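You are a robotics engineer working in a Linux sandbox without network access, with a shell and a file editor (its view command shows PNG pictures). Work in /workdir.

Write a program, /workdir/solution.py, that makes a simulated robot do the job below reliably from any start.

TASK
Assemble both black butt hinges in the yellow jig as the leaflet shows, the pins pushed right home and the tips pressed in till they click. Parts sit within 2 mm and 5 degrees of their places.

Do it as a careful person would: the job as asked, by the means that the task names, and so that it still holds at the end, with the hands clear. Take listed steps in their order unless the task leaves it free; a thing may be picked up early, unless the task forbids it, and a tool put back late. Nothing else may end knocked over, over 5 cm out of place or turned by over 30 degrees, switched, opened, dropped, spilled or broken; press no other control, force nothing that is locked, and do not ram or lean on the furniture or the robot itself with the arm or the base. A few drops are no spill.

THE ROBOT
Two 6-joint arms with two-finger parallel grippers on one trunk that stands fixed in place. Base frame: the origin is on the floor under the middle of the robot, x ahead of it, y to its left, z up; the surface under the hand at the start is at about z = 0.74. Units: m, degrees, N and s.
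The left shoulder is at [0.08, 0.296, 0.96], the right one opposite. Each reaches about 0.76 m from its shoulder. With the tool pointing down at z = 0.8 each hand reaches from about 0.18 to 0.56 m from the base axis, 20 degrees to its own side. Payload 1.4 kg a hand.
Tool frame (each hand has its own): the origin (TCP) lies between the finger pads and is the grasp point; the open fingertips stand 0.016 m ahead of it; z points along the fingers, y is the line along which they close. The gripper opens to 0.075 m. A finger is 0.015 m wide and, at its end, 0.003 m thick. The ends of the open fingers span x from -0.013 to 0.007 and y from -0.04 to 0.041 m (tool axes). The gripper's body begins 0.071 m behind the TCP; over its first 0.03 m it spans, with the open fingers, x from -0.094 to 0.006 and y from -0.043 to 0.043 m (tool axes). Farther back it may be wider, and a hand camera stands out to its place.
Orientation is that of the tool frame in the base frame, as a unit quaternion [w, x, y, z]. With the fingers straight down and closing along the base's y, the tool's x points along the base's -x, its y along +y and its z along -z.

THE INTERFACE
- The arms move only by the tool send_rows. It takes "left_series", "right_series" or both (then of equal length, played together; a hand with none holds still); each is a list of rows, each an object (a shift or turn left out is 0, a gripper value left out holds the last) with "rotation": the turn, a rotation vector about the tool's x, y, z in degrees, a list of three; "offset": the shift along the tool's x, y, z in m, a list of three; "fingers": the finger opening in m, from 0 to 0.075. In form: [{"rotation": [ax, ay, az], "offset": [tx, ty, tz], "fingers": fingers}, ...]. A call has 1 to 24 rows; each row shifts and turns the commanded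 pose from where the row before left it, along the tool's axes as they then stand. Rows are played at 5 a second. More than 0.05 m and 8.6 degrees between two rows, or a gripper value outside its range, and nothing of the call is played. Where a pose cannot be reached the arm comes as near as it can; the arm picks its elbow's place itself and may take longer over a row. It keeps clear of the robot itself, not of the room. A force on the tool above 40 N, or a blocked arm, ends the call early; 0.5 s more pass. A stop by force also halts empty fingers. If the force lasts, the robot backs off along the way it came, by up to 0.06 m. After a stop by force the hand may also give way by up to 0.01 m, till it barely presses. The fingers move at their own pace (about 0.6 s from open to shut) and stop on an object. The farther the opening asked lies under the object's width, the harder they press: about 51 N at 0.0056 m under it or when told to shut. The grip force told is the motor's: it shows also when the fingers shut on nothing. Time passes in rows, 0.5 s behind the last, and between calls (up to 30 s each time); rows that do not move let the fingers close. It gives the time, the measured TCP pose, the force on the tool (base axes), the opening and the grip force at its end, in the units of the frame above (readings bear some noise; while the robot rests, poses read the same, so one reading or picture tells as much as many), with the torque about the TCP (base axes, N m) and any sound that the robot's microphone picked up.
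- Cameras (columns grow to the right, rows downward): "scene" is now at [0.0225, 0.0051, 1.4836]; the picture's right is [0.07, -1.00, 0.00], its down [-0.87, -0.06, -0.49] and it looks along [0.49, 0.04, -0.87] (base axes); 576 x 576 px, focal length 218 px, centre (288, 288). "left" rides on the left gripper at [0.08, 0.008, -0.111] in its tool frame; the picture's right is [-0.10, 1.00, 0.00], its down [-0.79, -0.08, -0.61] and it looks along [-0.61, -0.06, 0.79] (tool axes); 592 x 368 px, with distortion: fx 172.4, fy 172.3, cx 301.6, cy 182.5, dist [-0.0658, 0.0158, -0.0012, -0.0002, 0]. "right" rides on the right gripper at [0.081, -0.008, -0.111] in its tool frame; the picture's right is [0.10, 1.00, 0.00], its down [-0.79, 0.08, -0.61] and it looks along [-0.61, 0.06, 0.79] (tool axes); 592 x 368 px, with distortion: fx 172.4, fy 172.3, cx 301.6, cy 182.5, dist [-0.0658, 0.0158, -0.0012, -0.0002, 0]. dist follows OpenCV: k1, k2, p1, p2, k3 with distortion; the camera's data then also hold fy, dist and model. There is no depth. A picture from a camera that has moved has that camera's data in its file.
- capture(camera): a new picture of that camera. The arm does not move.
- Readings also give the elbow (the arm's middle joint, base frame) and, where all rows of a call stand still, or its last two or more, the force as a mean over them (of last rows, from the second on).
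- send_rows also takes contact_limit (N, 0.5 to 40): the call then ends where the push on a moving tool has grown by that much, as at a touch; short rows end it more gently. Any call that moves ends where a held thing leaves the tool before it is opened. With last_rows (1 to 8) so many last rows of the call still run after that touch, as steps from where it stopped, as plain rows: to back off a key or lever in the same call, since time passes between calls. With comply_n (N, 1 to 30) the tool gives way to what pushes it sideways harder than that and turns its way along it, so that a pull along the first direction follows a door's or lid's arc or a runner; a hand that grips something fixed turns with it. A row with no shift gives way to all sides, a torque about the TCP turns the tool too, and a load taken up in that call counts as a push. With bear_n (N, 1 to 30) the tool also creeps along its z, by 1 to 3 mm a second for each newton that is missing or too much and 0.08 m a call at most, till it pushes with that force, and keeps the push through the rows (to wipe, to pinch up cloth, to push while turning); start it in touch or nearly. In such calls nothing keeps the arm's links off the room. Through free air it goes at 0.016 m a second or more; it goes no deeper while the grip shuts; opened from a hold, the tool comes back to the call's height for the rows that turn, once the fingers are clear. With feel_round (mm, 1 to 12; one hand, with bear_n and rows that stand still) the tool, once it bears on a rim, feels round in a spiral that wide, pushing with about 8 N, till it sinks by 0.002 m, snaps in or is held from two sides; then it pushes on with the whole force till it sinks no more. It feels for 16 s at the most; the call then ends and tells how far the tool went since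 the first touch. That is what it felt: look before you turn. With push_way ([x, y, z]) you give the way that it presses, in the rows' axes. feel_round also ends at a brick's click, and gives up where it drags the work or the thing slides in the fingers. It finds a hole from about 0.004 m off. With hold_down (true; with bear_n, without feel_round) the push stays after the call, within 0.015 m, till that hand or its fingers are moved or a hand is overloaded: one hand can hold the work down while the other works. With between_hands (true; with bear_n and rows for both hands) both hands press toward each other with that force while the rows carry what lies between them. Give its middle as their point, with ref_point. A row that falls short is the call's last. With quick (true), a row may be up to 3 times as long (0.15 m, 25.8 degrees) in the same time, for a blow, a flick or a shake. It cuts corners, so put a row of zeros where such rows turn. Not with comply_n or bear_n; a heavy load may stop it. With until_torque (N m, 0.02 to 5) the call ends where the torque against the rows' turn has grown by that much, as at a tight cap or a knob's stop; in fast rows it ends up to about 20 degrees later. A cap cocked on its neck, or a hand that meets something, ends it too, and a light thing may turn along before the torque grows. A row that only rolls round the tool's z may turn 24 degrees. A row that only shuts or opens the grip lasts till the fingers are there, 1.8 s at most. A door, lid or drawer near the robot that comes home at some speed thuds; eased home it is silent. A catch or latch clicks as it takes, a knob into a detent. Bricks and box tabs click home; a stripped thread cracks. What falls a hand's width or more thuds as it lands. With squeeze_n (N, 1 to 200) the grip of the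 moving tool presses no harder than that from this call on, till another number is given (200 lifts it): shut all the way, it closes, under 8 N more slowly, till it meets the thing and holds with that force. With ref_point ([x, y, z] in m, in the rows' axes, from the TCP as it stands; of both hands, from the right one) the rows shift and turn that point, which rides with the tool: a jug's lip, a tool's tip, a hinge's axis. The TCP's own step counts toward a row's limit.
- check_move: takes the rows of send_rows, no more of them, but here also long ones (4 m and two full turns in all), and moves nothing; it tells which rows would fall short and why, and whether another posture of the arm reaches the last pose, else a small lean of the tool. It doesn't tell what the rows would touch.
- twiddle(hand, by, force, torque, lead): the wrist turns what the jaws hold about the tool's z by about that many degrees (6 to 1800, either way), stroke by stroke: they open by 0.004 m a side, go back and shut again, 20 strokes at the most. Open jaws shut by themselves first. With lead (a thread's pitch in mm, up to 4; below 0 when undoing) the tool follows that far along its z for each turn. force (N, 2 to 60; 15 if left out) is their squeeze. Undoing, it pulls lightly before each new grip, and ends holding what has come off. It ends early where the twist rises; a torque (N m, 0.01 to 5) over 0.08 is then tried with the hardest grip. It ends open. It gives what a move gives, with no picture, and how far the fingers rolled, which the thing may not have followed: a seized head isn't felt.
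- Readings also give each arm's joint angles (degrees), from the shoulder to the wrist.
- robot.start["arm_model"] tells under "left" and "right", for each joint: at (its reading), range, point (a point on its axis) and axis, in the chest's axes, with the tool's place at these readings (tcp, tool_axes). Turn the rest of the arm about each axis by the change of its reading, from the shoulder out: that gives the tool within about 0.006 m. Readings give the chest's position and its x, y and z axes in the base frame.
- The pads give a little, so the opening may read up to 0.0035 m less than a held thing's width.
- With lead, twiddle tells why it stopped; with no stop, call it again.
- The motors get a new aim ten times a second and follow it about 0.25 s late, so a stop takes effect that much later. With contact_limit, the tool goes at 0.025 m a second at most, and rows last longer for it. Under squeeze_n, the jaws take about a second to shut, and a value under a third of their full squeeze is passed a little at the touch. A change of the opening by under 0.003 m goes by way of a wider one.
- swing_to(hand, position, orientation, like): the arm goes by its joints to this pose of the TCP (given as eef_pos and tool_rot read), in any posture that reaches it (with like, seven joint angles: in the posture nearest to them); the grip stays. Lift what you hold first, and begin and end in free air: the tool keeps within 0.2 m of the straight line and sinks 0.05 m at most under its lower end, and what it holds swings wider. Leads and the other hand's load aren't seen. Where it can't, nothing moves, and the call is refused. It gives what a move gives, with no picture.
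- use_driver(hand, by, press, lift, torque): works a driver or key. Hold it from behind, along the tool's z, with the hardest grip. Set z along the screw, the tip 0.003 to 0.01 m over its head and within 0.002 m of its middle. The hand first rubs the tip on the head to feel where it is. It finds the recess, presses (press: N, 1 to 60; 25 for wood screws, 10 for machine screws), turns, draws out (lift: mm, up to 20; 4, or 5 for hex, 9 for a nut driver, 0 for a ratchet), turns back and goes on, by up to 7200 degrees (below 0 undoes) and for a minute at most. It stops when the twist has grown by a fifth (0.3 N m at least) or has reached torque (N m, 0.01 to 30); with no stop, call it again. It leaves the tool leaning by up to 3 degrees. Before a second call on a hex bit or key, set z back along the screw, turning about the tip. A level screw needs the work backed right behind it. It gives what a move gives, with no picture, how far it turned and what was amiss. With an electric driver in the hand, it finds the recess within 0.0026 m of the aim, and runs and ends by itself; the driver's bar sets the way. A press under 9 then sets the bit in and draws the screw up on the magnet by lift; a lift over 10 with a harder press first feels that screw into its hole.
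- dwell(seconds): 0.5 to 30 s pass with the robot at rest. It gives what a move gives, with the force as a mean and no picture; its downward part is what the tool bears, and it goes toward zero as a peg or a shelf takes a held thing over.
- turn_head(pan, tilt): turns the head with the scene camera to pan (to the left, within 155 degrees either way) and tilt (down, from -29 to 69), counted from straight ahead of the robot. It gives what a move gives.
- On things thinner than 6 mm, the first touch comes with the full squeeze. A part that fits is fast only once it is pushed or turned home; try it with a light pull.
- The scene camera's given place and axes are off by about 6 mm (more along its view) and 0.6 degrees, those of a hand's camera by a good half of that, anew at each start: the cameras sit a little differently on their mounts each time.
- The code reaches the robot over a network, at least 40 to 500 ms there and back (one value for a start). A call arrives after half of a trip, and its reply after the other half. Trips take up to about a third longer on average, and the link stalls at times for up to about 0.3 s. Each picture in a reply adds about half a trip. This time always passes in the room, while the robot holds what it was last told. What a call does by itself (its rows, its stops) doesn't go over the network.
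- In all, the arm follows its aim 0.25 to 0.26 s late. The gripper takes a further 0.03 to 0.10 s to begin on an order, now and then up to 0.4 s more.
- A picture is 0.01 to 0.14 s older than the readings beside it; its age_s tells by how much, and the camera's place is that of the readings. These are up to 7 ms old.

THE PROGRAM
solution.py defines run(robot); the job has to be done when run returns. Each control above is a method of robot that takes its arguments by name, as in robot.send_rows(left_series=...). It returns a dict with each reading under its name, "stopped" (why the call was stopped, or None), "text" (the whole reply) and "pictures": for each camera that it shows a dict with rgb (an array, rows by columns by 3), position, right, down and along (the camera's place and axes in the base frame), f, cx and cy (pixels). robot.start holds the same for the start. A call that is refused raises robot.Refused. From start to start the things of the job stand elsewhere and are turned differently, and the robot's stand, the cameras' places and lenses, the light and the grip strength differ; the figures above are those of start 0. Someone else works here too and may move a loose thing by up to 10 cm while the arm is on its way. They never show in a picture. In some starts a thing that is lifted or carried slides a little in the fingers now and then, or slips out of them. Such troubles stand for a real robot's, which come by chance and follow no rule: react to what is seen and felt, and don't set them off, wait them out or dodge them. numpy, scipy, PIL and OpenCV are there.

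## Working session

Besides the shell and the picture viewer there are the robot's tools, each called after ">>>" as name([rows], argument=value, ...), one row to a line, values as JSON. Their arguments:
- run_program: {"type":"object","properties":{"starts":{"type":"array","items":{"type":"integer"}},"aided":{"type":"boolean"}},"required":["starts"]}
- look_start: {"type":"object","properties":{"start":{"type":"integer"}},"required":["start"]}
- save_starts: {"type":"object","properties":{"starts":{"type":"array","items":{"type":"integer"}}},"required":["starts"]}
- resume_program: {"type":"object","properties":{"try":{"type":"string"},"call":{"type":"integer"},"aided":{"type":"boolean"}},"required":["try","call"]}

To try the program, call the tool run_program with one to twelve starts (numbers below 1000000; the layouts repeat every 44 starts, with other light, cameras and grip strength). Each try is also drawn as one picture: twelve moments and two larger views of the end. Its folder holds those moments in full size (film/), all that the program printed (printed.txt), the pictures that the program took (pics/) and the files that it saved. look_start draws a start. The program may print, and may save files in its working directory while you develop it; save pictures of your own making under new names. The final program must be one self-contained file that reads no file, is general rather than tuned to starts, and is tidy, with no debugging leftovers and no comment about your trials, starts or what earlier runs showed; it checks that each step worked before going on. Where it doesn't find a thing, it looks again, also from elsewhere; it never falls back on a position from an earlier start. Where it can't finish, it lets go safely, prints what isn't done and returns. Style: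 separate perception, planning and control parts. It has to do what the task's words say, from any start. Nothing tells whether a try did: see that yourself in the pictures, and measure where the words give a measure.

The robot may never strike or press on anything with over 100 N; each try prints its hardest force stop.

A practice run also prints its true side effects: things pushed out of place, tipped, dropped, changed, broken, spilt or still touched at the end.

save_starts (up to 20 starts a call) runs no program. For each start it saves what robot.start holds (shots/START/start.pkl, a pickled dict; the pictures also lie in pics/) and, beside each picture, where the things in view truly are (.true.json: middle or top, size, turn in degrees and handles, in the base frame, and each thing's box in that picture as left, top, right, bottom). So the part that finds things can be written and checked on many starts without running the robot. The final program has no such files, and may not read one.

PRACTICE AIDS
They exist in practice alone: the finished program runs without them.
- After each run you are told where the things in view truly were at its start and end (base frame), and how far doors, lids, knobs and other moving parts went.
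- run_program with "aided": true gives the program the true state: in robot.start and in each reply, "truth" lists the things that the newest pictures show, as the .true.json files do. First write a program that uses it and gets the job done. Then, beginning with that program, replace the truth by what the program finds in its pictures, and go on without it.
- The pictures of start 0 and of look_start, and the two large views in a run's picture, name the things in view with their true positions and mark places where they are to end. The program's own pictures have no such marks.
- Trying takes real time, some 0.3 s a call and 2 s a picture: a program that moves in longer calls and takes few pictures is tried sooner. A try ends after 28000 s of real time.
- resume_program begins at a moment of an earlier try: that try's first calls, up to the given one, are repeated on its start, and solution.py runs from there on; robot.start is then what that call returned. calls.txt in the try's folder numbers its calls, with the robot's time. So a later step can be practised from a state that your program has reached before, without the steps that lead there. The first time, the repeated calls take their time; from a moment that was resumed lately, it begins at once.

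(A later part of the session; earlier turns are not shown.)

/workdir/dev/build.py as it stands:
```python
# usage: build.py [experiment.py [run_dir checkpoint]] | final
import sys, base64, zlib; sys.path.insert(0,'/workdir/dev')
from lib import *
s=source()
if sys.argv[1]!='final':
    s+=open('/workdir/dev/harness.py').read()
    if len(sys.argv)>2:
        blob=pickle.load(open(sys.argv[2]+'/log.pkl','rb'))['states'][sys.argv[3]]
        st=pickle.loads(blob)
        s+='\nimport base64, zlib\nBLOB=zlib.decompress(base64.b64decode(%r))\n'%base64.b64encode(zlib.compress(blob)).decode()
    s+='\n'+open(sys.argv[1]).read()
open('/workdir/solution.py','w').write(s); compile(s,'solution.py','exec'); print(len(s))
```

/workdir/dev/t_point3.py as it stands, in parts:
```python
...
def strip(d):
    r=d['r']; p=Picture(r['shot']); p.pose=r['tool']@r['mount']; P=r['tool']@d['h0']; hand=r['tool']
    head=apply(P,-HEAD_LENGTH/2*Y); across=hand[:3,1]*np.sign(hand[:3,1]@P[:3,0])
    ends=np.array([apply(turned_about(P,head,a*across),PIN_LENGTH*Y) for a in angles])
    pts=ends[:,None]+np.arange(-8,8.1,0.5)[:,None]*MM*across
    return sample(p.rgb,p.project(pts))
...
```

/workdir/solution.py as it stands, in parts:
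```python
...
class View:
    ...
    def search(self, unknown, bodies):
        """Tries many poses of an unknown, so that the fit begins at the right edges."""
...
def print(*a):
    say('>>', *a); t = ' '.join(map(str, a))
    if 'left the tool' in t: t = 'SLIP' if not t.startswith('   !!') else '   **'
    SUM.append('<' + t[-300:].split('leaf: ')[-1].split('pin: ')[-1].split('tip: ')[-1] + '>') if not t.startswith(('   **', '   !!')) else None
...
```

```bash
cd /workdir && python3 dev/build.py final && python3 -m py_compile solution.py && wc -l solution.py && awk 'length>120' solution.py | wc -l && diff dev/final_b.py solution.py
```

```text
98967
1997 solution.py
0
98c98
< TABLE, YELLOW, SHADED, MIRRORED, STEEL, BLACK, WOOD, BRASS, HIDDEN = range(9)
---
> TABLE, YELLOW, SHADED, MIRRORED, STEEL, BLACK, WOOD, BRASS, HIDDEN, RIM = range(10)
306a307,309
> # The jig's left rim: a tip that slips just before its bore comes to lie there.
> RIM_SPACE = [box((-119, 119), (51, 85), (8, 8.1), RIM)]
> 
349,351c352,354
< # Lightness and warmth of each paint, against the table's.
< PAINT_LOOK = np.array([(0, 0), (0.03, 0.66), (-0.07, 0.73), (-0.02, 0.48), (0.04, 0.02), (-0.15, -0.03), (0, 0.33),
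<                        (0.06, 0.6), (0, 0)])
---
> # Lightness and warmth of each paint, against the table's; redness serves only to tell a tip from the jig.
> PAINT_LOOK = np.array([(0, 0, 0), (0.03, 0.66, 0), (-0.07, 0.73, 0), (-0.02, 0.48, 0), (0.04, 0.02, 0),
>                        (-0.15, -0.03, 0), (0, 0.33, 0), (0.06, 0.6, 0.25), (0, 0, 0)])
408,410c411,415
<     """Lightness and warmth (yellow against blue) of each pixel; warmth hardly changes in shadow."""
<     warm = (0.65 * rgb[..., 0] + 0.35 * rgb[..., 1]) + 8
<     return np.stack([0.25 * np.log(warm), 1 - (rgb[..., 2] + 8) / warm], -1).astype(np.float32)
---
>     """Lightness, warmth (yellow against blue) and redness of each pixel; the last two hardly change in shadow."""
>     red, green, blue = np.moveaxis(rgb + 8, -1, 0)
>     warm = 0.65 * red + 0.35 * green
>     redness = 8 * (0.72 - (green - 0.28 * blue) / red)
>     return np.stack([0.25 * np.log(warm), 1 - blue / warm, redness], -1).astype(np.float32)
473a479
>         step[:, 2] *= np.isin(paint[:, 1:3], (YELLOW, SHADED)).any(axis=1) & (body.name == TIP)
478,479c484
<         self.body, self.points, self.across = body, points[keep], across[keep]
<         self.step, self.paints = step[good], paint[good, 1:3]
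---
>         self.body, self.points, self.across, self.step = body, points[keep], across[keep], step[good]
505c510,511
<         self.found = found + self.across * edge_offsets(picture.rgb, found, self.across)[:, None]
---
>         finer = np.where(self.step[:, 2], 0, edge_offsets(picture.rgb, found, self.across))
>         self.found = found + self.across * finer[:, None]
786a793,800
> def brass_on_yellow(picture, plate):
>     """For each pixel, how much redder or brighter it is than the yellow plate around it."""
>     look = cv2.GaussianBlur(picture.look, (0, 0), 0.7)
>     around = cv2.blur(look * plate[..., None], (41, 41)) / (cv2.blur(1.0 * plate, (41, 41))[..., None] + 1e-6)
>     light, _, redness = np.moveaxis(look - around, -1, 0)
>     return np.maximum(ramp(redness, 0.04, 0.18), ramp(light, 0.06, 0.12))
> 
> 
868c882
<     def __init__(self, view, paint, leaflet):
---
>     def __init__(self, view, name, jig):
869a884
>         paint, spaces = SHAPES[name][0].paint, Body("spaces", LEAFLET_SPACE + RIM_SPACE, jig.pose)
872c887
<         paints = cast(self.picture.pose[:3, 3], rays, view.scene + [leaflet])[1]
---
>         paints = cast(self.picture.pose[:3, 3], rays, view.scene + [spaces])[1]
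875,876c890
<         alike = np.isin(paints, (HIDDEN, BLACK) if paint == BLACK else (HIDDEN, YELLOW, BRASS))
<         self.open = ~binary_dilation(alike, np.ones((3, 3)))
---
>         alike = np.isin(paints, (HIDDEN, BLACK) if paint == BLACK else (HIDDEN, YELLOW, RIM, BRASS))
878c892,899
<         self.field = evidence(self.picture, paint, bare) * self.open
---
>         self.rim = ~binary_dilation(paints != RIM, np.ones((3, 3))) & (name == TIP)
>         self.open = ~binary_dilation(alike, np.ones((3, 3))) | self.rim
>         self.field = self.open * np.where(self.rim, brass_on_yellow(self.picture, self.rim),
>                                           evidence(self.picture, paint, bare))
> 
>     def on_rim(self, body):
>         area = self.silhouette(body)
>         return self.rim[area].sum() > 0.5 * area.sum()
904c925,928
<                 for body in resting_choices(self.picture, body_of(name, place), self.scene):
---
>                 guess = body_of(name, place)
>                 if place[1, 1] < 0 and self.on_rim(guess):      # there its ends look alike, and it seldom turns round
>                     guess.pose = turned_about(place, guess.centre(), np.pi * Z)
>                 for body in resting_choices(self.picture, guess, self.scene):
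1508,1509c1532
<         paint = SHAPES[name][0].paint
<         search = PartSearch(self.look(arm, spot), paint, self.leaflet)
---
>         search = PartSearch(self.look(arm, spot), name, self.fixtures[JIG])
1516c1539
<             second = PartSearch(self.look(arm, spot), paint, self.leaflet)
---
>             second = PartSearch(self.look(arm, spot), name, self.fixtures[JIG])
```

```bash
cd /workdir && cp solution.py dev/final_c.py && python3 - <<'E'
import ast,re,collections
src=open('solution.py').read()
t=ast.parse(src)
names=collections.Counter(re.findall(r'[A-Za-z_][A-Za-z_0-9]*',src))
for n in ast.walk(t):
    if isinstance(n,(ast.FunctionDef,ast.ClassDef)) and names[n.name]<2: print('unused def',n.name)
for n in t.body:
    if isinstance(n,ast.Assign):
        for x in ast.walk(n.targets[0]):
            if isinstance(x,ast.Name) and names[x.id]<2: print('unused const',x.id)
    if isinstance(n,(ast.Import,ast.ImportFrom)):
        for a in n.names:
            k=(a.asname or a.name)
            if names[k]<2: print('unused import',k)
attrs=collections.Counter(re.findall(r'\.([A-Za-z_][A-Za-z_0-9]*)',src))
for a in set(re.findall(r'self\.([A-Za-z_][A-Za-z_0-9]*)',src)):
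    if attrs[a]<2 and names[a]<2: print('attr once',a)
print([l for l in src.splitlines() if re.search(r'open\(|truth|pickle|imwrite|\.save|start \d|trial|debug|TODO',l)])
print([l.strip() for l in src.splitlines() if 'print(' in l])
E
```

```text
['            trials = random.multivariate_normal(mean, scatter, 1500)', '            cells = np.clip((2 * (trials @ slopes.T + reach) + 1.5).astype(int), 0, smooth.shape[1] - 1)', '                      - 0.1 * np.sum((trials + unknown.steps) ** 2, axis=1))', '            best = trials[np.argsort(-scores)[:50]]', '        trial = self.view.with_part(body, shift, turn * (3 if body.name == TIP else 1))', '        edges = trial.outlines[body].confirmed(self.picture) @ (0.7, 0.3)', '        return (trial.size(body) * (edges + self.field[area].sum() / max(area.sum(), 1) - 1.05)', '                - 0.5 * np.sum(trial.unknowns[0].steps ** 2))', '        trials = [(body.at(body.pose), slack) for body in expected for slack in (0.4, 2)]', '        found = [(1.5 * self.merit(body, slack, 0.75 * slack), body) for body, slack in trials]']
['print(f"{name}: {trouble}")', 'print(f"{part.name}: no grip reaches the one at {part.centre().round(3)}")', 'print(f"putting back: {trouble}")', 'print(f"letting go: {trouble}")', 'print(f"{hinge.label} hinge, {name}: {trouble}")', 'print(trouble)', 'print(trouble)', 'print("Not done: " + ", ".join(undone) if undone else "Both hinges are assembled.")', 'print(f"Stopped: {trouble}")']
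```

```bash
cd /workdir && sed -n 1,700p solution.py | head -c 29000
```

```text
"""Assembles two butt hinges in their jig: for each nest two leaves, then the pin, then the tip.

The parts of this file, in order:
  geometry    rigid motions, and the shapes of the jig, the holders, the parts and the hand
  perception  the shapes are searched for in the pictures, and their edges fitted to them
  planning    the arm's kinematics and errors, and the choice of grips and viewpoints
  control     the moves of one arm
  the job     the steps of the leaflet, each with its check
"""
import copy
import itertools

import cv2
import numpy as np
from scipy.linalg import eigvalsh
from scipy.ndimage import binary_dilation, gaussian_filter1d, zoom
from scipy.optimize import linprog
from scipy.spatial import ConvexHull
from scipy.spatial.transform import Rotation

MM = 0.001
DEG = np.pi / 180
X, Y, Z = np.eye(3)


class Trouble(Exception):
    """A step did not go as planned."""


class Blocked(Trouble):
    """The arm stopped because it could not follow its command."""


class OutOfReach(Trouble):
    """The arm cannot take up a pose."""


# ======================================================================================
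# Geometry: rigid motions (4 x 4 matrices; a twist is a shift followed by a rotation vector)
# ======================================================================================

def unit(v):
    v = np.asarray(v, float)
    return v / np.maximum(np.linalg.norm(v, axis=-1, keepdims=True), 1e-12)


def rot(vector):
    return cv2.Rodrigues(np.asarray(vector, float))[0]


def rot_vector(matrix):
    return Rotation.from_matrix(matrix).as_rotvec()


def pose(position=(0, 0, 0), axes=None):
    out = np.eye(4)
    out[:3, 3] = position
    if axes is not None:
        out[:3, :3] = axes
    return out


def inverse(a):
    return pose(-a[:3, :3].T @ a[:3, 3], a[:3, :3].T)


def apply(a, points):
    return np.asarray(points, float) @ a[:3, :3].T + a[:3, 3]


def shifted(a, shift):
    return pose(a[:3, 3] + shift, a[:3, :3])


def twisted(a, twist):
    """The pose shifted, and turned about its own origin, along the outer axes."""
    return pose(a[:3, 3] + twist[:3], rot(twist[3:]) @ a[:3, :3])


def turned_about(a, point, vector):
    return pose(point, rot(vector)) @ shifted(a, -np.asarray(point))


def twist_between(a, b):
    return np.r_[b[:3, 3] - a[:3, 3], rot_vector(b[:3, :3] @ a[:3, :3].T)]


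def spread(shifts, turns, axes=np.eye(3)):
    """Root of a twist's covariance, from its deviations in mm and degrees along the given axes."""
    return np.kron(np.eye(2), axes) * np.r_[np.ones(3) * shifts * MM, np.ones(3) * turns * DEG]


# ======================================================================================
# Geometry: the shapes, made of convex pieces (sizes in mm; a hinge's axis runs along y)
# ======================================================================================

TABLE_Z = 0.74
TABLE, YELLOW, SHADED, MIRRORED, STEEL, BLACK, WOOD, BRASS, HIDDEN, RIM = range(10)

KNUCKLE_RADIUS = 6.5 * MM
KNUCKLE_PITCH = 20.25 * MM
HINGE_HALF_LENGTH = 50 * MM
PLATE_THICKNESS = 3 * MM
HEAD_LENGTH = 16.5 * MM
PIN_LENGTH = 92 * MM
STEM_LENGTH = 6.5 * MM
NESTS = np.array([(55, 0, 30.5), (-65, 0, 30.5)]) * MM      # hinge axes in the jig, far nest first

# A finger's outline as its camera sees it, in tool axes; y counts outward from the gap.
FINGER_OUTLINE = np.array([(-36.9, 1.25, -20), (-6.3, -0.25, 13.85), (5.15, 0.15, 15.8), (5.9, 2.75, 16),
                           (6.15, 7.6, -11.7), (6.55, 22.35, -48)]) * MM


class Solid:
    """A convex piece of a body, in one paint."""

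    def __init__(self, corners, paint):
        self.corners, self.paint = np.asarray(corners, float) * MM, paint
        hull = ConvexHull(self.corners)
        keys = np.round(hull.equations * [1, 1, 1, 10], 4) + 0.0
        _, first, face = np.unique(keys, axis=0, return_index=True, return_inverse=True)
        face = face.ravel()
        self.planes, self.volume = hull.equations[first], hull.volume
        edges = np.array([(*np.delete(hull.simplices[i], k), face[i], face[j])
                          for i, around in enumerate(hull.neighbors) for k, j in enumerate(around)
                          if face[i] < face[j]])
        self.ends, self.faces = edges[:, :2], edges[:, 2:]
        self.centre = (self.corners.min(0) + self.corners.max(0)) / 2
        self.radius = np.linalg.norm(self.corners - self.centre, axis=1).max()

    def hit(self, eyes, rays):
        """Which rays meet the solid, how far from their eyes, and the normals of the faces met."""
        to_centre = self.centre - eyes
        along = np.sum(rays * to_centre, axis=1)
        near = np.flatnonzero((np.sum(to_centre ** 2, axis=1) - along ** 2 < self.radius ** 2)
                              & (along > -self.radius))
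        slope = rays[near] @ self.planes[:, :3].T
        slope[slope == 0] = 1e-12
        reach = -self.heights(eyes[near] if len(eyes) > 1 else eyes) / slope
        enter = np.where(slope < 0, reach, 0)
        met = enter.max(axis=1) < np.where(slope > 0, reach, np.inf).min(axis=1)
        return near[met], enter[met].max(axis=1), self.planes[enter[met].argmax(axis=1), :3]

    def heights(self, points):
        """How far the points lie outside each face."""
        return points @ self.planes[:, :3].T + self.planes[:, 3]


class Body:
    """A rigid thing and where it is thought to be."""

    def __init__(self, name, shape, place):
        self.name, self.shape, self.pose = name, shape, place

    def at(self, place):
        return Body(self.name, self.shape, place)

    def corners(self):
        return apply(self.pose, np.concatenate([solid.corners for solid in self.shape]))

    def centre(self):
        """The centre of mass."""
        return apply(self.pose, np.average([solid.centre for solid in self.shape], axis=0,
                                           weights=[solid.volume for solid in self.shape]))

    def distances(self, points):
        """About how far the points lie from the body; below zero inside it."""
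        own = apply(inverse(self.pose), points)
        return np.min([solid.heights(own).max(axis=1) for solid in self.shape], axis=0)


def cast(eyes, rays, bodies):
    """Depth, paint and normal of what each ray meets first; the table lies behind all."""
    eyes = np.atleast_2d(eyes)
    depth = np.where(rays[:, 2] < 0, (TABLE_Z - eyes[:, 2]) / np.minimum(rays[:, 2], -1e-9), np.inf)
    paint, normals = np.full(len(rays), TABLE), np.tile(Z, (len(rays), 1))
    for body in bodies:
        own_eyes, own_rays = apply(inverse(body.pose), eyes), rays @ body.pose[:3, :3]
        for solid in body.shape:
            met, reach, faces = solid.hit(own_eyes, own_rays)
            front = reach < depth[met]
            met = met[front]
            depth[met], paint[met], normals[met] = reach[front], solid.paint, faces[front] @ body.pose[:3, :3].T
    return depth, paint, normals


def render(eye, rays, bodies):
    """Depth and look along each ray: upright yellow faces lie in shade, and steel mirrors the yellow."""
    depth, paint, normals = cast(eye, rays, bodies)
    paint[(paint == YELLOW) & (normals[:, 2] < 0.5)] = SHADED
    steel = np.flatnonzero((paint == STEEL) & (normals[:, 2] < 0.9))
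    if len(steel):
        rays, normals = rays[steel], normals[steel]
        bounced = rays - 2 * normals * np.sum(rays * normals, axis=1, keepdims=True)
        beyond = cast(eye + rays * depth[steel, None] + 0.01 * MM * normals, bounced, bodies)[1]
        paint[steel[beyond == YELLOW]] = MIRRORED
    return depth, paint


def box(xs, ys, zs, paint):
    return Solid(list(itertools.product(xs, ys, zs)), paint)


def round_piece(profile, paint):
    """A piece turned about y, from (y, radius) pairs."""
    angles = (np.arange(20) + 0.5) * np.pi / 10
    return Solid([(1.006 * r * np.cos(a), y, 1.006 * r * np.sin(a)) for y, r in profile for a in angles], paint)


def bolt(x, y, radius, zs, sides):
    angles = np.arange(sides) * 2 * np.pi / sides
    return Solid([(x + radius * np.cos(a), y + radius * np.sin(a), z) for z in zs for a in angles], BLACK)


def board(half_x, half_y):
    """The wooden foot of a holder, screwed down at two corners."""
    return [box((-half_x, half_x), (-half_y, half_y), (0, 7.45), WOOD),
            *(bolt(s * (half_x - 7.5), -s * (half_y - 7.6), 4.4, (7.45, 8.45), 12) for s in (-1, 1))]


def slab(middle, half, zs):
    """A yellow block with bevelled top edges."""
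    return Solid([(*(middle + corner * (np.array(half) - inset)), z)
                  for corner in np.array([(1, 1), (1, -1), (-1, 1), (-1, -1)])
                  for inset, z in ((0, zs[0]), (0, zs[1] - 0.6), (0.6, zs[1]))], YELLOW)


def jig_shape():
    def wall(foot, top, flare):
        return [(0, foot), (0, top - 4.3), (flare, top), (7.3, top), (7.3, foot)]

    shape = [slab((0, 0), (119.9, 85.85), (1.6, 8))]
    shape += [bolt(x, y, 6.2, (8, 13), 6) for x in (-108.6, 108.6) for y in (-74.8, 74.8)]
    for middle, side in itertools.product((60.1, -59.9), (-1, 1)):
        shape.append(slab((middle, side * 33.7), (48.85, 16.2), (8, 24)))
        for end, inner in ((1, 16), (-1, 26.2)):
            shape.append(Solid([(middle + end * (41.7 + out), side * y, z)
                                for out, z in wall(24, 31, 2.35) for y in (18.9, 49.5)], STEEL))
            shape.append(Solid([(middle + end * x, side * (50.75 + out), z)
                                for out, z in wall(8, 32.15, 2.7) for x in (inner, 49)], STEEL))
    return shape


def tray_shape():
    return board(84.7, 134.5) + [box((-71.5, 66), (middle + side * 18.8, middle + side * 44.2), (7.45, 18), WOOD)
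                                 for middle in (-67, 67) for side in (-1, 1)]


def pin_rack_shape():
    return board(44.7, 65.7) + [box((x - 4, x + 4), (y - 4, y + 4), (7.45, 21.3), WOOD)
                                for x in (-24, 24) for y in (-30, 38)]


def tip_rack_shape():
    return board(21.6, 54.7) + [box((-4, 4), (y - 7, y + 7), (7.45, 17), WOOD) for y in (-28, 28)]


def leaf_shape(width, knuckles):
    """The plate, which runs to x = width, then the knuckles, then the webs that join them."""
    inner, spans = np.copysign(7.8, width), [(20.3 * k - 9.35, 20.3 * k + 9.35) for k in knuckles]
    return [box((inner, width), (-50, 50), (-6.5, -3.35), BLACK),
            *(round_piece([(y, 6.15) for y in span], BLACK) for span in spans),
            *(box((0, inner), span, (-6.5, -3.35), BLACK) for span in spans)]


def button_shape(way, length, taper):
    """A pin or a tip: its origin is at the shoulder, and its shank runs the given way along y."""
    return [round_piece([(0, 6.4), (-way * 12.4, 6.4), (-way * 15, 5.2), (-way * 16.2, 2.6)], BRASS),
            round_piece([(0, 2.8), (way * (length - taper), 2.8), (way * length, 1.3)], BRASS)]


def hand_shape(gap, margin=0.0):
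    """The fingers and the gripper's body, grown by a margin."""
    def section(z, back, inner, outer, side):
        return [(x, side * (gap / 2 / MM + y), z) for x in (back - 1.4 * margin, 6.1 + margin)
                for y in (inner - margin, outer + margin)]

    levels = [(16 + margin, -4.4, 0, 2.8), (-11.7, -29.4, 0.9, 7.6), (-66, -78, 2.5, 30)]
    fingers = [Solid(section(*low, side) + section(*high, side), HIDDEN)
               for side in (-1, 1) for low, high in zip(levels, levels[1:])]
    half = gap / 2 / MM + 30 + margin
    return fingers + [box((-100, 7 + margin), (-half, half), (-80, -65 + margin), HIDDEN),
                      box((-100, 10 + margin), (-37 - margin, 37 + margin), (-200, -72 + margin), HIDDEN)]


JIG, TRAY, PIN_RACK, TIP_RACK = "jig", "leaf tray", "pin rack", "tip rack"
LEAF3, LEAF2, PIN, TIP = "three-knuckle leaf", "two-knuckle leaf", "pin", "tip"
SHADE = "shade under the knuckles"
SHAPES = {JIG: jig_shape(), TRAY: tray_shape(), PIN_RACK: pin_rack_shape(), TIP_RACK: tip_rack_shape(),
          LEAF3: leaf_shape(46.2, (-2, 0, 2)), LEAF2: leaf_shape(-35.65, (-1, 1)),
          PIN: button_shape(1, 91.7, 5), TIP: button_shape(-1, 6, 2.3),
          SHADE: [box((-9, 9), (-50, 50), (-6.6, -6.3), HIDDEN)]}
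LEAVES = (LEAF3, LEAF2)

# The screw holes of a leaf, the two next to its knuckles first.
SCREW_HOLES = {name: np.array([(x, side * y, -4.3) for x, y in ((inner, 13.1), (outer, 39.1)) for side in (1, -1)]) * MM
               for name, inner, outer in ((LEAF3, 30.2, 37.1), (LEAF2, -19.8, -26.5))}

# Each kind of part has a holder, with two slots.
HOLDERS = {LEAF3: TRAY, LEAF2: TRAY, PIN: PIN_RACK, TIP: TIP_RACK}
SLOTS = {LEAF3: [(21.8, -67, 24.5), (21.8, 67, 24.5)], LEAF2: [(-25.5, -67, 24.5), (-25.5, 67, 24.5)],
         PIN: [(-24, -40, 24.3), (24, -40, 24.3)], TIP: [(0, -35, 23.3), (0, 21, 23.3)]}

# The space behind the jig, where the leaflet leans back; the hands keep out of it.
LEAFLET_SPACE = [Solid([(x, y, z) for z in (0, 270) for x in (125 + 0.3 * z, 450) for y in (-350, 350)], HIDDEN)]

# The jig's left rim: a tip that slips just before its bore comes to lie there.
RIM_SPACE = [box((-119, 119), (51, 85), (8, 8.1), RIM)]


def body_of(name, place):
    return Body(name, SHAPES[name], place)


def underside(name):
    """Points on which a part can rest, in its own axes."""
    corners = np.concatenate([solid.corners for solid in SHAPES[name]])
    low, high = corners.min(axis=0) + 0.3 * MM, corners.max(axis=0) - 0.3 * MM
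    xs = np.linspace(low[0], high[0], 12) if name in LEAVES else [0]
    below = np.array([(x, y, -0.02) for x in xs for y in np.linspace(low[1], high[1], 30)])
    depth = cast(below, np.tile(Z, (len(below), 1)), [body_of(name, pose())])[0]
    return (below + depth[:, None].clip(0, 1) * Z)[depth < 1]


UNDERSIDES = {name: underside(name) for name in HOLDERS}


def rested(name, place, scene):
    """The part at that spot, lowered and tilted till it rests on what lies under it.

    A pin or tip is taken to tip over an edge only where its centre lies well beyond it.
    """
    body = body_of(name, place)
    roll, poise = (0.25, 0) if name in LEAVES else (0, 2.5 * MM)
    for _ in range(4):
        points, centre = apply(body.pose, UNDERSIDES[name]), body.centre()
        gaps = cast(points + 0.1 * Z, np.tile(-Z, (len(points), 1)), scene)[0] - 0.1
        axes = np.kron([[1], [-1]], unit(body.pose[:3, :2].T * [1, 1, 0]))
        rises = np.column_stack([np.ones(len(points)), *(np.cross(axis, points - centre)[:, 2] for axis in axes)])
        move = linprog([1] + 4 * [poise], -rises, gaps, bounds=[(None, None)] + 2 * [(0, 0.25), (0, roll)]).x
        turn = move[1:] @ axes
        body.pose = shifted(turned_about(body.pose, centre, turn), move[0] * Z)
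        if np.linalg.norm(turn) < 0.5 * DEG:
            break
    return body


# ======================================================================================
# Perception: pictures, and the edges of the known shapes in them
# ======================================================================================

# Lightness and warmth of each paint, against the table's; redness serves only to tell a tip from the jig.
PAINT_LOOK = np.array([(0, 0, 0), (0.03, 0.66, 0), (-0.07, 0.73, 0), (-0.02, 0.48, 0), (0.04, 0.02, 0),
                       (-0.15, -0.03, 0), (0, 0.33, 0), (0.06, 0.6, 0.25), (0, 0, 0)])
YELLOWNESS = (0.5, 0.5, -1)     # weights of red, green and blue
EDGE_BIAS = 0.15                # pixels by which blur and gleam may shift a whole edge


class Picture:
    """A picture with its lens; pose is the camera's place, first as read and then as fitted."""

    def __init__(self, shot):
        self.focal = np.array([shot["f"], shot.get("fy", shot["f"])], float)
        self.centre = np.array([shot["cx"], shot["cy"]], float) - 0.5
        self.dist = np.array(shot.get("dist", np.zeros(5)), float)
        axes = Rotation.from_matrix(np.column_stack([shot["right"], shot["down"], shot["along"]])).as_matrix()
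        self.pose = pose(shot["position"], axes)
        self.rgb = balance(np.asarray(shot["rgb"], np.float32))
        self.size = np.array(self.rgb.shape[1::-1])
        self.look = appearance(cv2.GaussianBlur(self.rgb, (0, 0), 0.6))

    def project(self, points):
        local = (points - self.pose[:3, 3]) @ self.pose[:3, :3]
        flat = np.clip(local[..., :2] / np.maximum(local[..., 2:], 1e-3), -3, 3)
        x, y = flat[..., 0], flat[..., 1]
        k1, k2, p1, p2, k3 = self.dist
        r2 = x * x + y * y
        radial = 1 + r2 * (k1 + r2 * (k2 + r2 * k3))
        bent = np.stack([x * radial + 2 * p1 * x * y + p2 * (r2 + 2 * x * x),
                         y * radial + 2 * p2 * x * y + p1 * (r2 + 2 * y * y)], -1)
        return bent * self.focal + self.centre

    def rays(self, pixels):
        flat = (np.asarray(pixels, float).reshape(-1, 1, 2) - self.centre) / self.focal
        if len(flat):
            flat = cv2.undistortPointsIter(flat, np.eye(3), self.dist, None, None, (cv2.TERM_CRITERIA_COUNT, 12, 0))
        return unit(np.c_[flat[:, 0], np.ones(len(flat))]) @ self.pose[:3, :3].T

    def on_level(self, pixels, height):
        rays, eye = self.rays(pixels), self.pose[:3, 3]
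        return eye + rays * ((height - eye[2]) / np.minimum(rays[:, 2], -1e-3))[:, None]

    def shows(self, pixels, margin=3):
        return np.all((pixels > margin) & (pixels < self.size - 1 - margin), axis=-1)


def balance(rgb):
    """Takes out the colour cast; most of what the cameras see is grey."""
    pixels = rgb[::4, ::4].reshape(-1, 3) + 1
    light = pixels.max(axis=1)
    pixels = pixels[(light >= min(40, np.median(light))) & (light <= max(235, np.median(light)))]
    tints = pixels / pixels.mean(axis=1, keepdims=True)
    grey = np.median(tints, axis=0)
    for _ in range(2):
        off = np.abs(tints / grey - 1).max(axis=1)
        grey = np.median(tints[off <= max(0.2, off.min())], axis=0)
    return rgb / grey


def appearance(rgb):
    """Lightness, warmth (yellow against blue) and redness of each pixel; the last two hardly change in shadow."""
    red, green, blue = np.moveaxis(rgb + 8, -1, 0)
    warm = 0.65 * red + 0.35 * green
    redness = 8 * (0.72 - (green - 0.28 * blue) / red)
    return np.stack([0.25 * np.log(warm), 1 - blue / warm, redness], -1).astype(np.float32)


def sample(image, pixels):
    pixels = pixels.astype(np.float32)
    return cv2.remap(image, pixels[..., 0], pixels[..., 1], cv2.INTER_CUBIC, borderMode=cv2.BORDER_REPLICATE)


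def profiles(image, pixels, across, offsets):
    """The image along a short line across each edge point, smoothed a little along the edge."""
    spots = pixels[:, None] + across[:, None] * offsets[:, None]
    along = (across[:, ::-1] * [1, -1])[:, None]
    return sum(sample(image, spots + k * along) for k in (-1, 0, 1)) / 3


def edge_offsets(rgb, pixels, across):
    """How far across from each point the colour is halfway between the edge's two sides."""
    offsets = np.arange(-2.5, 2.6, 0.25)
    colours = profiles(rgb, pixels, across, offsets)
    colours = colours - 0.6 * colours.mean(axis=2, keepdims=True)
    change = unit(colours[:, -4] - colours[:, 3])
    middles = offsets[1:] - 0.125
    slope = np.maximum(np.einsum("nkc,nc->nk", np.diff(colours, axis=1), change), 0)
    slope = slope ** 2 * np.exp(-0.5 * (middles / 2.0) ** 2) + 1e-9
    return slope @ middles / slope.sum(axis=1)


def edge_slopes(picture, points, across, pivot):
    """Pixels that edge points move across their edges, for a twist about a pivot."""
    pixels = picture.project(points)
    by_shift = np.stack([np.sum((picture.project(points + 1e-5 * axis) - pixels) * across, axis=1)
                         for axis in np.eye(3)], 1) / 1e-5
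    return np.c_[by_shift, np.cross(points - pivot, by_shift)]


class Outline:
    """Points on those edges of a body where the picture should change from one paint to another."""

    def __init__(self, picture, body, scene, spacing=3.0):
        eye = picture.pose[:3, 3]
        own_eye = apply(inverse(body.pose), eye)
        segments = []
        for solid in body.shape:
            front = (solid.heights(own_eye) > 0)[solid.faces]
            shown = front.any(axis=1) if solid.paint in (YELLOW, STEEL) else front[:, 0] != front[:, 1]
            segments.append(solid.corners[solid.ends[shown]])
        segments = np.concatenate(segments)
        ends = picture.project(apply(body.pose, segments))
        length = np.minimum(np.linalg.norm(ends[:, 1] - ends[:, 0], axis=1), 600)
        count = np.maximum(np.round(length / spacing), 1).astype(int)
        which = np.repeat(np.arange(len(count)), count)
        share = (np.arange(len(which)) - np.repeat(np.cumsum(count) - count, count) + 0.5) / count[which]
        run = segments[which, 1] - segments[which, 0]
        points = segments[which, 0] + share[:, None] * run
        placed = apply(body.pose, points)
        pixels = picture.project(placed)
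        along = unit(picture.project(apply(body.pose, points + 1e-4 * unit(run))) - pixels)
        across = along[:, ::-1] * [1, -1]
        keep = np.flatnonzero(picture.shows(pixels) & ((placed - eye) @ picture.pose[:3, 2] > 0.02))

        sides = pixels[keep, None] + across[keep, None] * np.array([-1.5, -0.3, 0.3, 1.5])[:, None]
        depth, paint = render(eye, picture.rays(sides), scene)
        depth, paint = depth.reshape(-1, 4), paint.reshape(-1, 4)
        step = PAINT_LOOK[paint[:, 2]] - PAINT_LOOK[paint[:, 1]]
        step[:, 2] *= np.isin(paint[:, 1:3], (YELLOW, SHADED)).any(axis=1) & (body.name == TIP)
        good = ((depth[:, 1:3].max(axis=1) > np.linalg.norm(placed[keep] - eye, axis=1) - 2.5 * MM)
                & (paint[:, 0] == paint[:, 1]) & (paint[:, 2] == paint[:, 3])
                & (np.linalg.norm(step, axis=1) > 0.05) & np.all(paint != HIDDEN, axis=1))
        keep = keep[good]
        self.body, self.points, self.across, self.step = body, points[keep], across[keep], step[good]
        self.weight = np.minimum(length / count / spacing, 1)[which][keep]
        self.on_edge = (np.unique(which[keep])[:, None] == which[keep]).astype(float)

    def pixels(self, picture):
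        return picture.project(apply(self.body.pose, self.points))

    def response(self, picture, reach):
        """How well the picture steps in the expected way, at half pixels across each edge point."""
        offsets = np.arange(-reach - 1, reach + 1.1, 0.5)
        look = profiles(picture.look, self.pixels(picture), self.across, offsets)
        slope = np.einsum("nkc,nc->nk", look[:, 4:] - look[:, :-4], self.step)
        return offsets[2:-2], slope / np.sum(self.step ** 2, axis=1, keepdims=True)

    def match(self, picture, reach):
        """Finds the edge next to each point; sets where it lies and how clear it is."""
        self.found = self.pixels(picture)
        self.clear = np.zeros(len(self.points))
        if not len(self.points):
            return
        offsets, response = self.response(picture, reach)
        middle = response[:, 1:-1]
        peaks = np.where((middle >= response[:, :-2]) & (middle > response[:, 2:]), middle, 0)
        best = np.argmax(np.minimum(peaks, 0.6) * np.exp(-0.5 * (offsets[1:-1] / reach) ** 2), axis=1)
        self.clear = np.clip((peaks[np.arange(len(best)), best] - 0.08) / 0.25, 0, 1)
        found = self.found + self.across * offsets[1:-1][best, None]
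        finer = np.where(self.step[:, 2], 0, edge_offsets(picture.rgb, found, self.across))
        self.found = found + self.across * finer[:, None]

    def misses(self, picture):
        return np.sum((self.found - self.pixels(picture)) * self.across, axis=1)

    def gradient(self, picture, pivot):
        return edge_slopes(picture, apply(self.body.pose, self.points), self.across, pivot)

    def weighted(self, rows, weights):
        """The rows weighted for least squares, given that all points of a straight edge share one error."""
        shared = (self.on_edge * weights) @ rows / (self.on_edge @ weights + EDGE_BIAS ** -2)[:, None]
        return (rows - self.on_edge.T @ shared) * weights[:, None]

    def confirmed(self, picture):
        """The share of the outline that the picture confirms, in the directions in which it is least and most."""
        good = self.clear * (np.abs(self.misses(picture)) < 1.0)
        weighted = self.across.T * self.weight
        return eigvalsh((weighted * good) @ self.across + 0.4 * np.eye(2), weighted @ self.across + np.eye(2))


# ======================================================================================
# Perception: fitting the camera's pose and the parts' poses to a picture
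# ======================================================================================

class Unknown:
    """A body whose pose a fit may change, by a twist about a pivot with a known spread."""

    def __init__(self, body, root, pivot=None, held=False):
        self.body, self.root, self.held = body, root, held
        self.mean = body.pose
        self.pivot = body.pose[:3, 3] if pivot is None else pivot
        self.steps = np.zeros(6)

    def motion(self):
        twist = self.root @ self.steps
        return shifted(turned_about(pose(), self.pivot, twist[3:]), twist[:3])


def lying(body, shift=1.5, turn=1.5):
    """A thing at rest that may have moved by about so many mm and degrees; a tilted one may also sink or rock."""
    if body.pose[2, 2] > np.cos(1 * DEG):
        return Unknown(body, spread(np.array([shift, shift, 0.05]), np.array([0.03, 0.03, turn])))
    sink, roll = (0.6 * shift, turn) if body.name in LEAVES else (0.15 * shift, 0.01)
    root = spread(np.array([shift, shift, sink]), np.array([turn, roll, turn]), body.pose[:3, :3])
    return Unknown(body, root, body.centre())


def in_hand(part, tool, doubt):
    """A held part may have slid and swivelled between the pads.

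    A pin or tip seldom slides, and the camera, which looks along it, could not tell a slide along its axis.
    """
    across, along = tool[:3, 1], part.pose[:3, 1]
    axes = np.column_stack([across, along, np.cross(across, along)])
    pivot = part.pose[:3, 3] + along * ((apply(tool, (0, 0, 12 * MM)) - part.pose[:3, 3]) @ along)
    shifts = (0.3, 1.2 * doubt, 1.2 * doubt) if part.name in LEAVES else (0.3, 0.1, 3 if doubt > 2 else 0.2)
    turns = {PIN: (0.3, 0.01, 0.5), TIP: (1.0, 0.01, 0.5)}.get(part.name, (2.0 * doubt, 2.0 * doubt, 0.5))
    return Unknown(part, spread(np.array(shifts), np.array(turns), axes), pivot, held=True)


class View:
    """One picture, with the hand (or head) that took it."""

    def __init__(self, picture, carrier, mount, scene, unknowns):
        self.picture, self.carrier, self.mount = picture, carrier, mount
        self.scene = scene + [carrier.body]
        self.unknowns, self.outlines = unknowns, {}
        self.covariance = carrier.root @ carrier.root.T
        self.update()

    def update(self):
        carried = self.carrier.motion()
        self.carrier.body.pose = carried @ self.carrier.mean
        self.picture.pose = self.carrier.body.pose @ self.mount
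        for unknown in self.unknowns:
            unknown.body.pose = (carried if unknown.held else pose()) @ unknown.motion() @ unknown.mean

    def slopes(self, outline, unknown):
        """Pixels that the outline moves across itself for each step of an unknown."""
        pivot = apply(unknown.body.pose @ inverse(unknown.mean), unknown.pivot)
        slopes = outline.gradient(self.picture, pivot) @ unknown.root
        return -slopes if unknown is self.carrier else slopes

    def search(self, unknown, bodies):
        """Tries many poses of an unknown, so that the fit begins at the right edges."""
        outlines = [Outline(self.picture, body, self.scene, 4.0) for body in bodies]
        outlines = [outline for outline in outlines if len(outline.points)]
        if not outlines:
            return
        slopes = np.concatenate([self.slopes(outline, unknown) for outline in outlines])
        blur = np.percentile(np.linalg.norm(slopes, axis=1), 80)
        if blur < 0.8:
            return
        reach = int(min(4 * blur + 2, 45))
        response = np.concatenate([np.clip(outline.response(self.picture, reach)[1], 0, 0.5) * outline.weight[:, None]
                                   for outline in outlines]).astype(np.float32)
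        random = np.random.default_rng(len(slopes))
        mean, scatter = np.zeros(6), 1.5 * np.eye(6)
        for width in np.geomspace(np.clip(0.6 * blur, 1.2, 6), 1.2, 5):
            smooth = np.pad(cv2.GaussianBlur(response, (0, 0), sigmaX=width, sigmaY=0.01), ((0, 0), (1, 1)))
            trials = random.multivariate_normal(mean, scatter, 1500)
            cells = np.clip((2 * (trials @ slopes.T + reach) + 1.5).astype(int), 0, smooth.shape[1] - 1)
            scores = (smooth[np.arange(len(slopes)), cells].sum(axis=1)
                      - 0.1 * np.sum((trials + unknown.steps) ** 2, axis=1))
            best = trials[np.argsort(-scores)[:50]]
            mean, scatter = best.mean(axis=0), 1.5 * np.cov(best.T)
```

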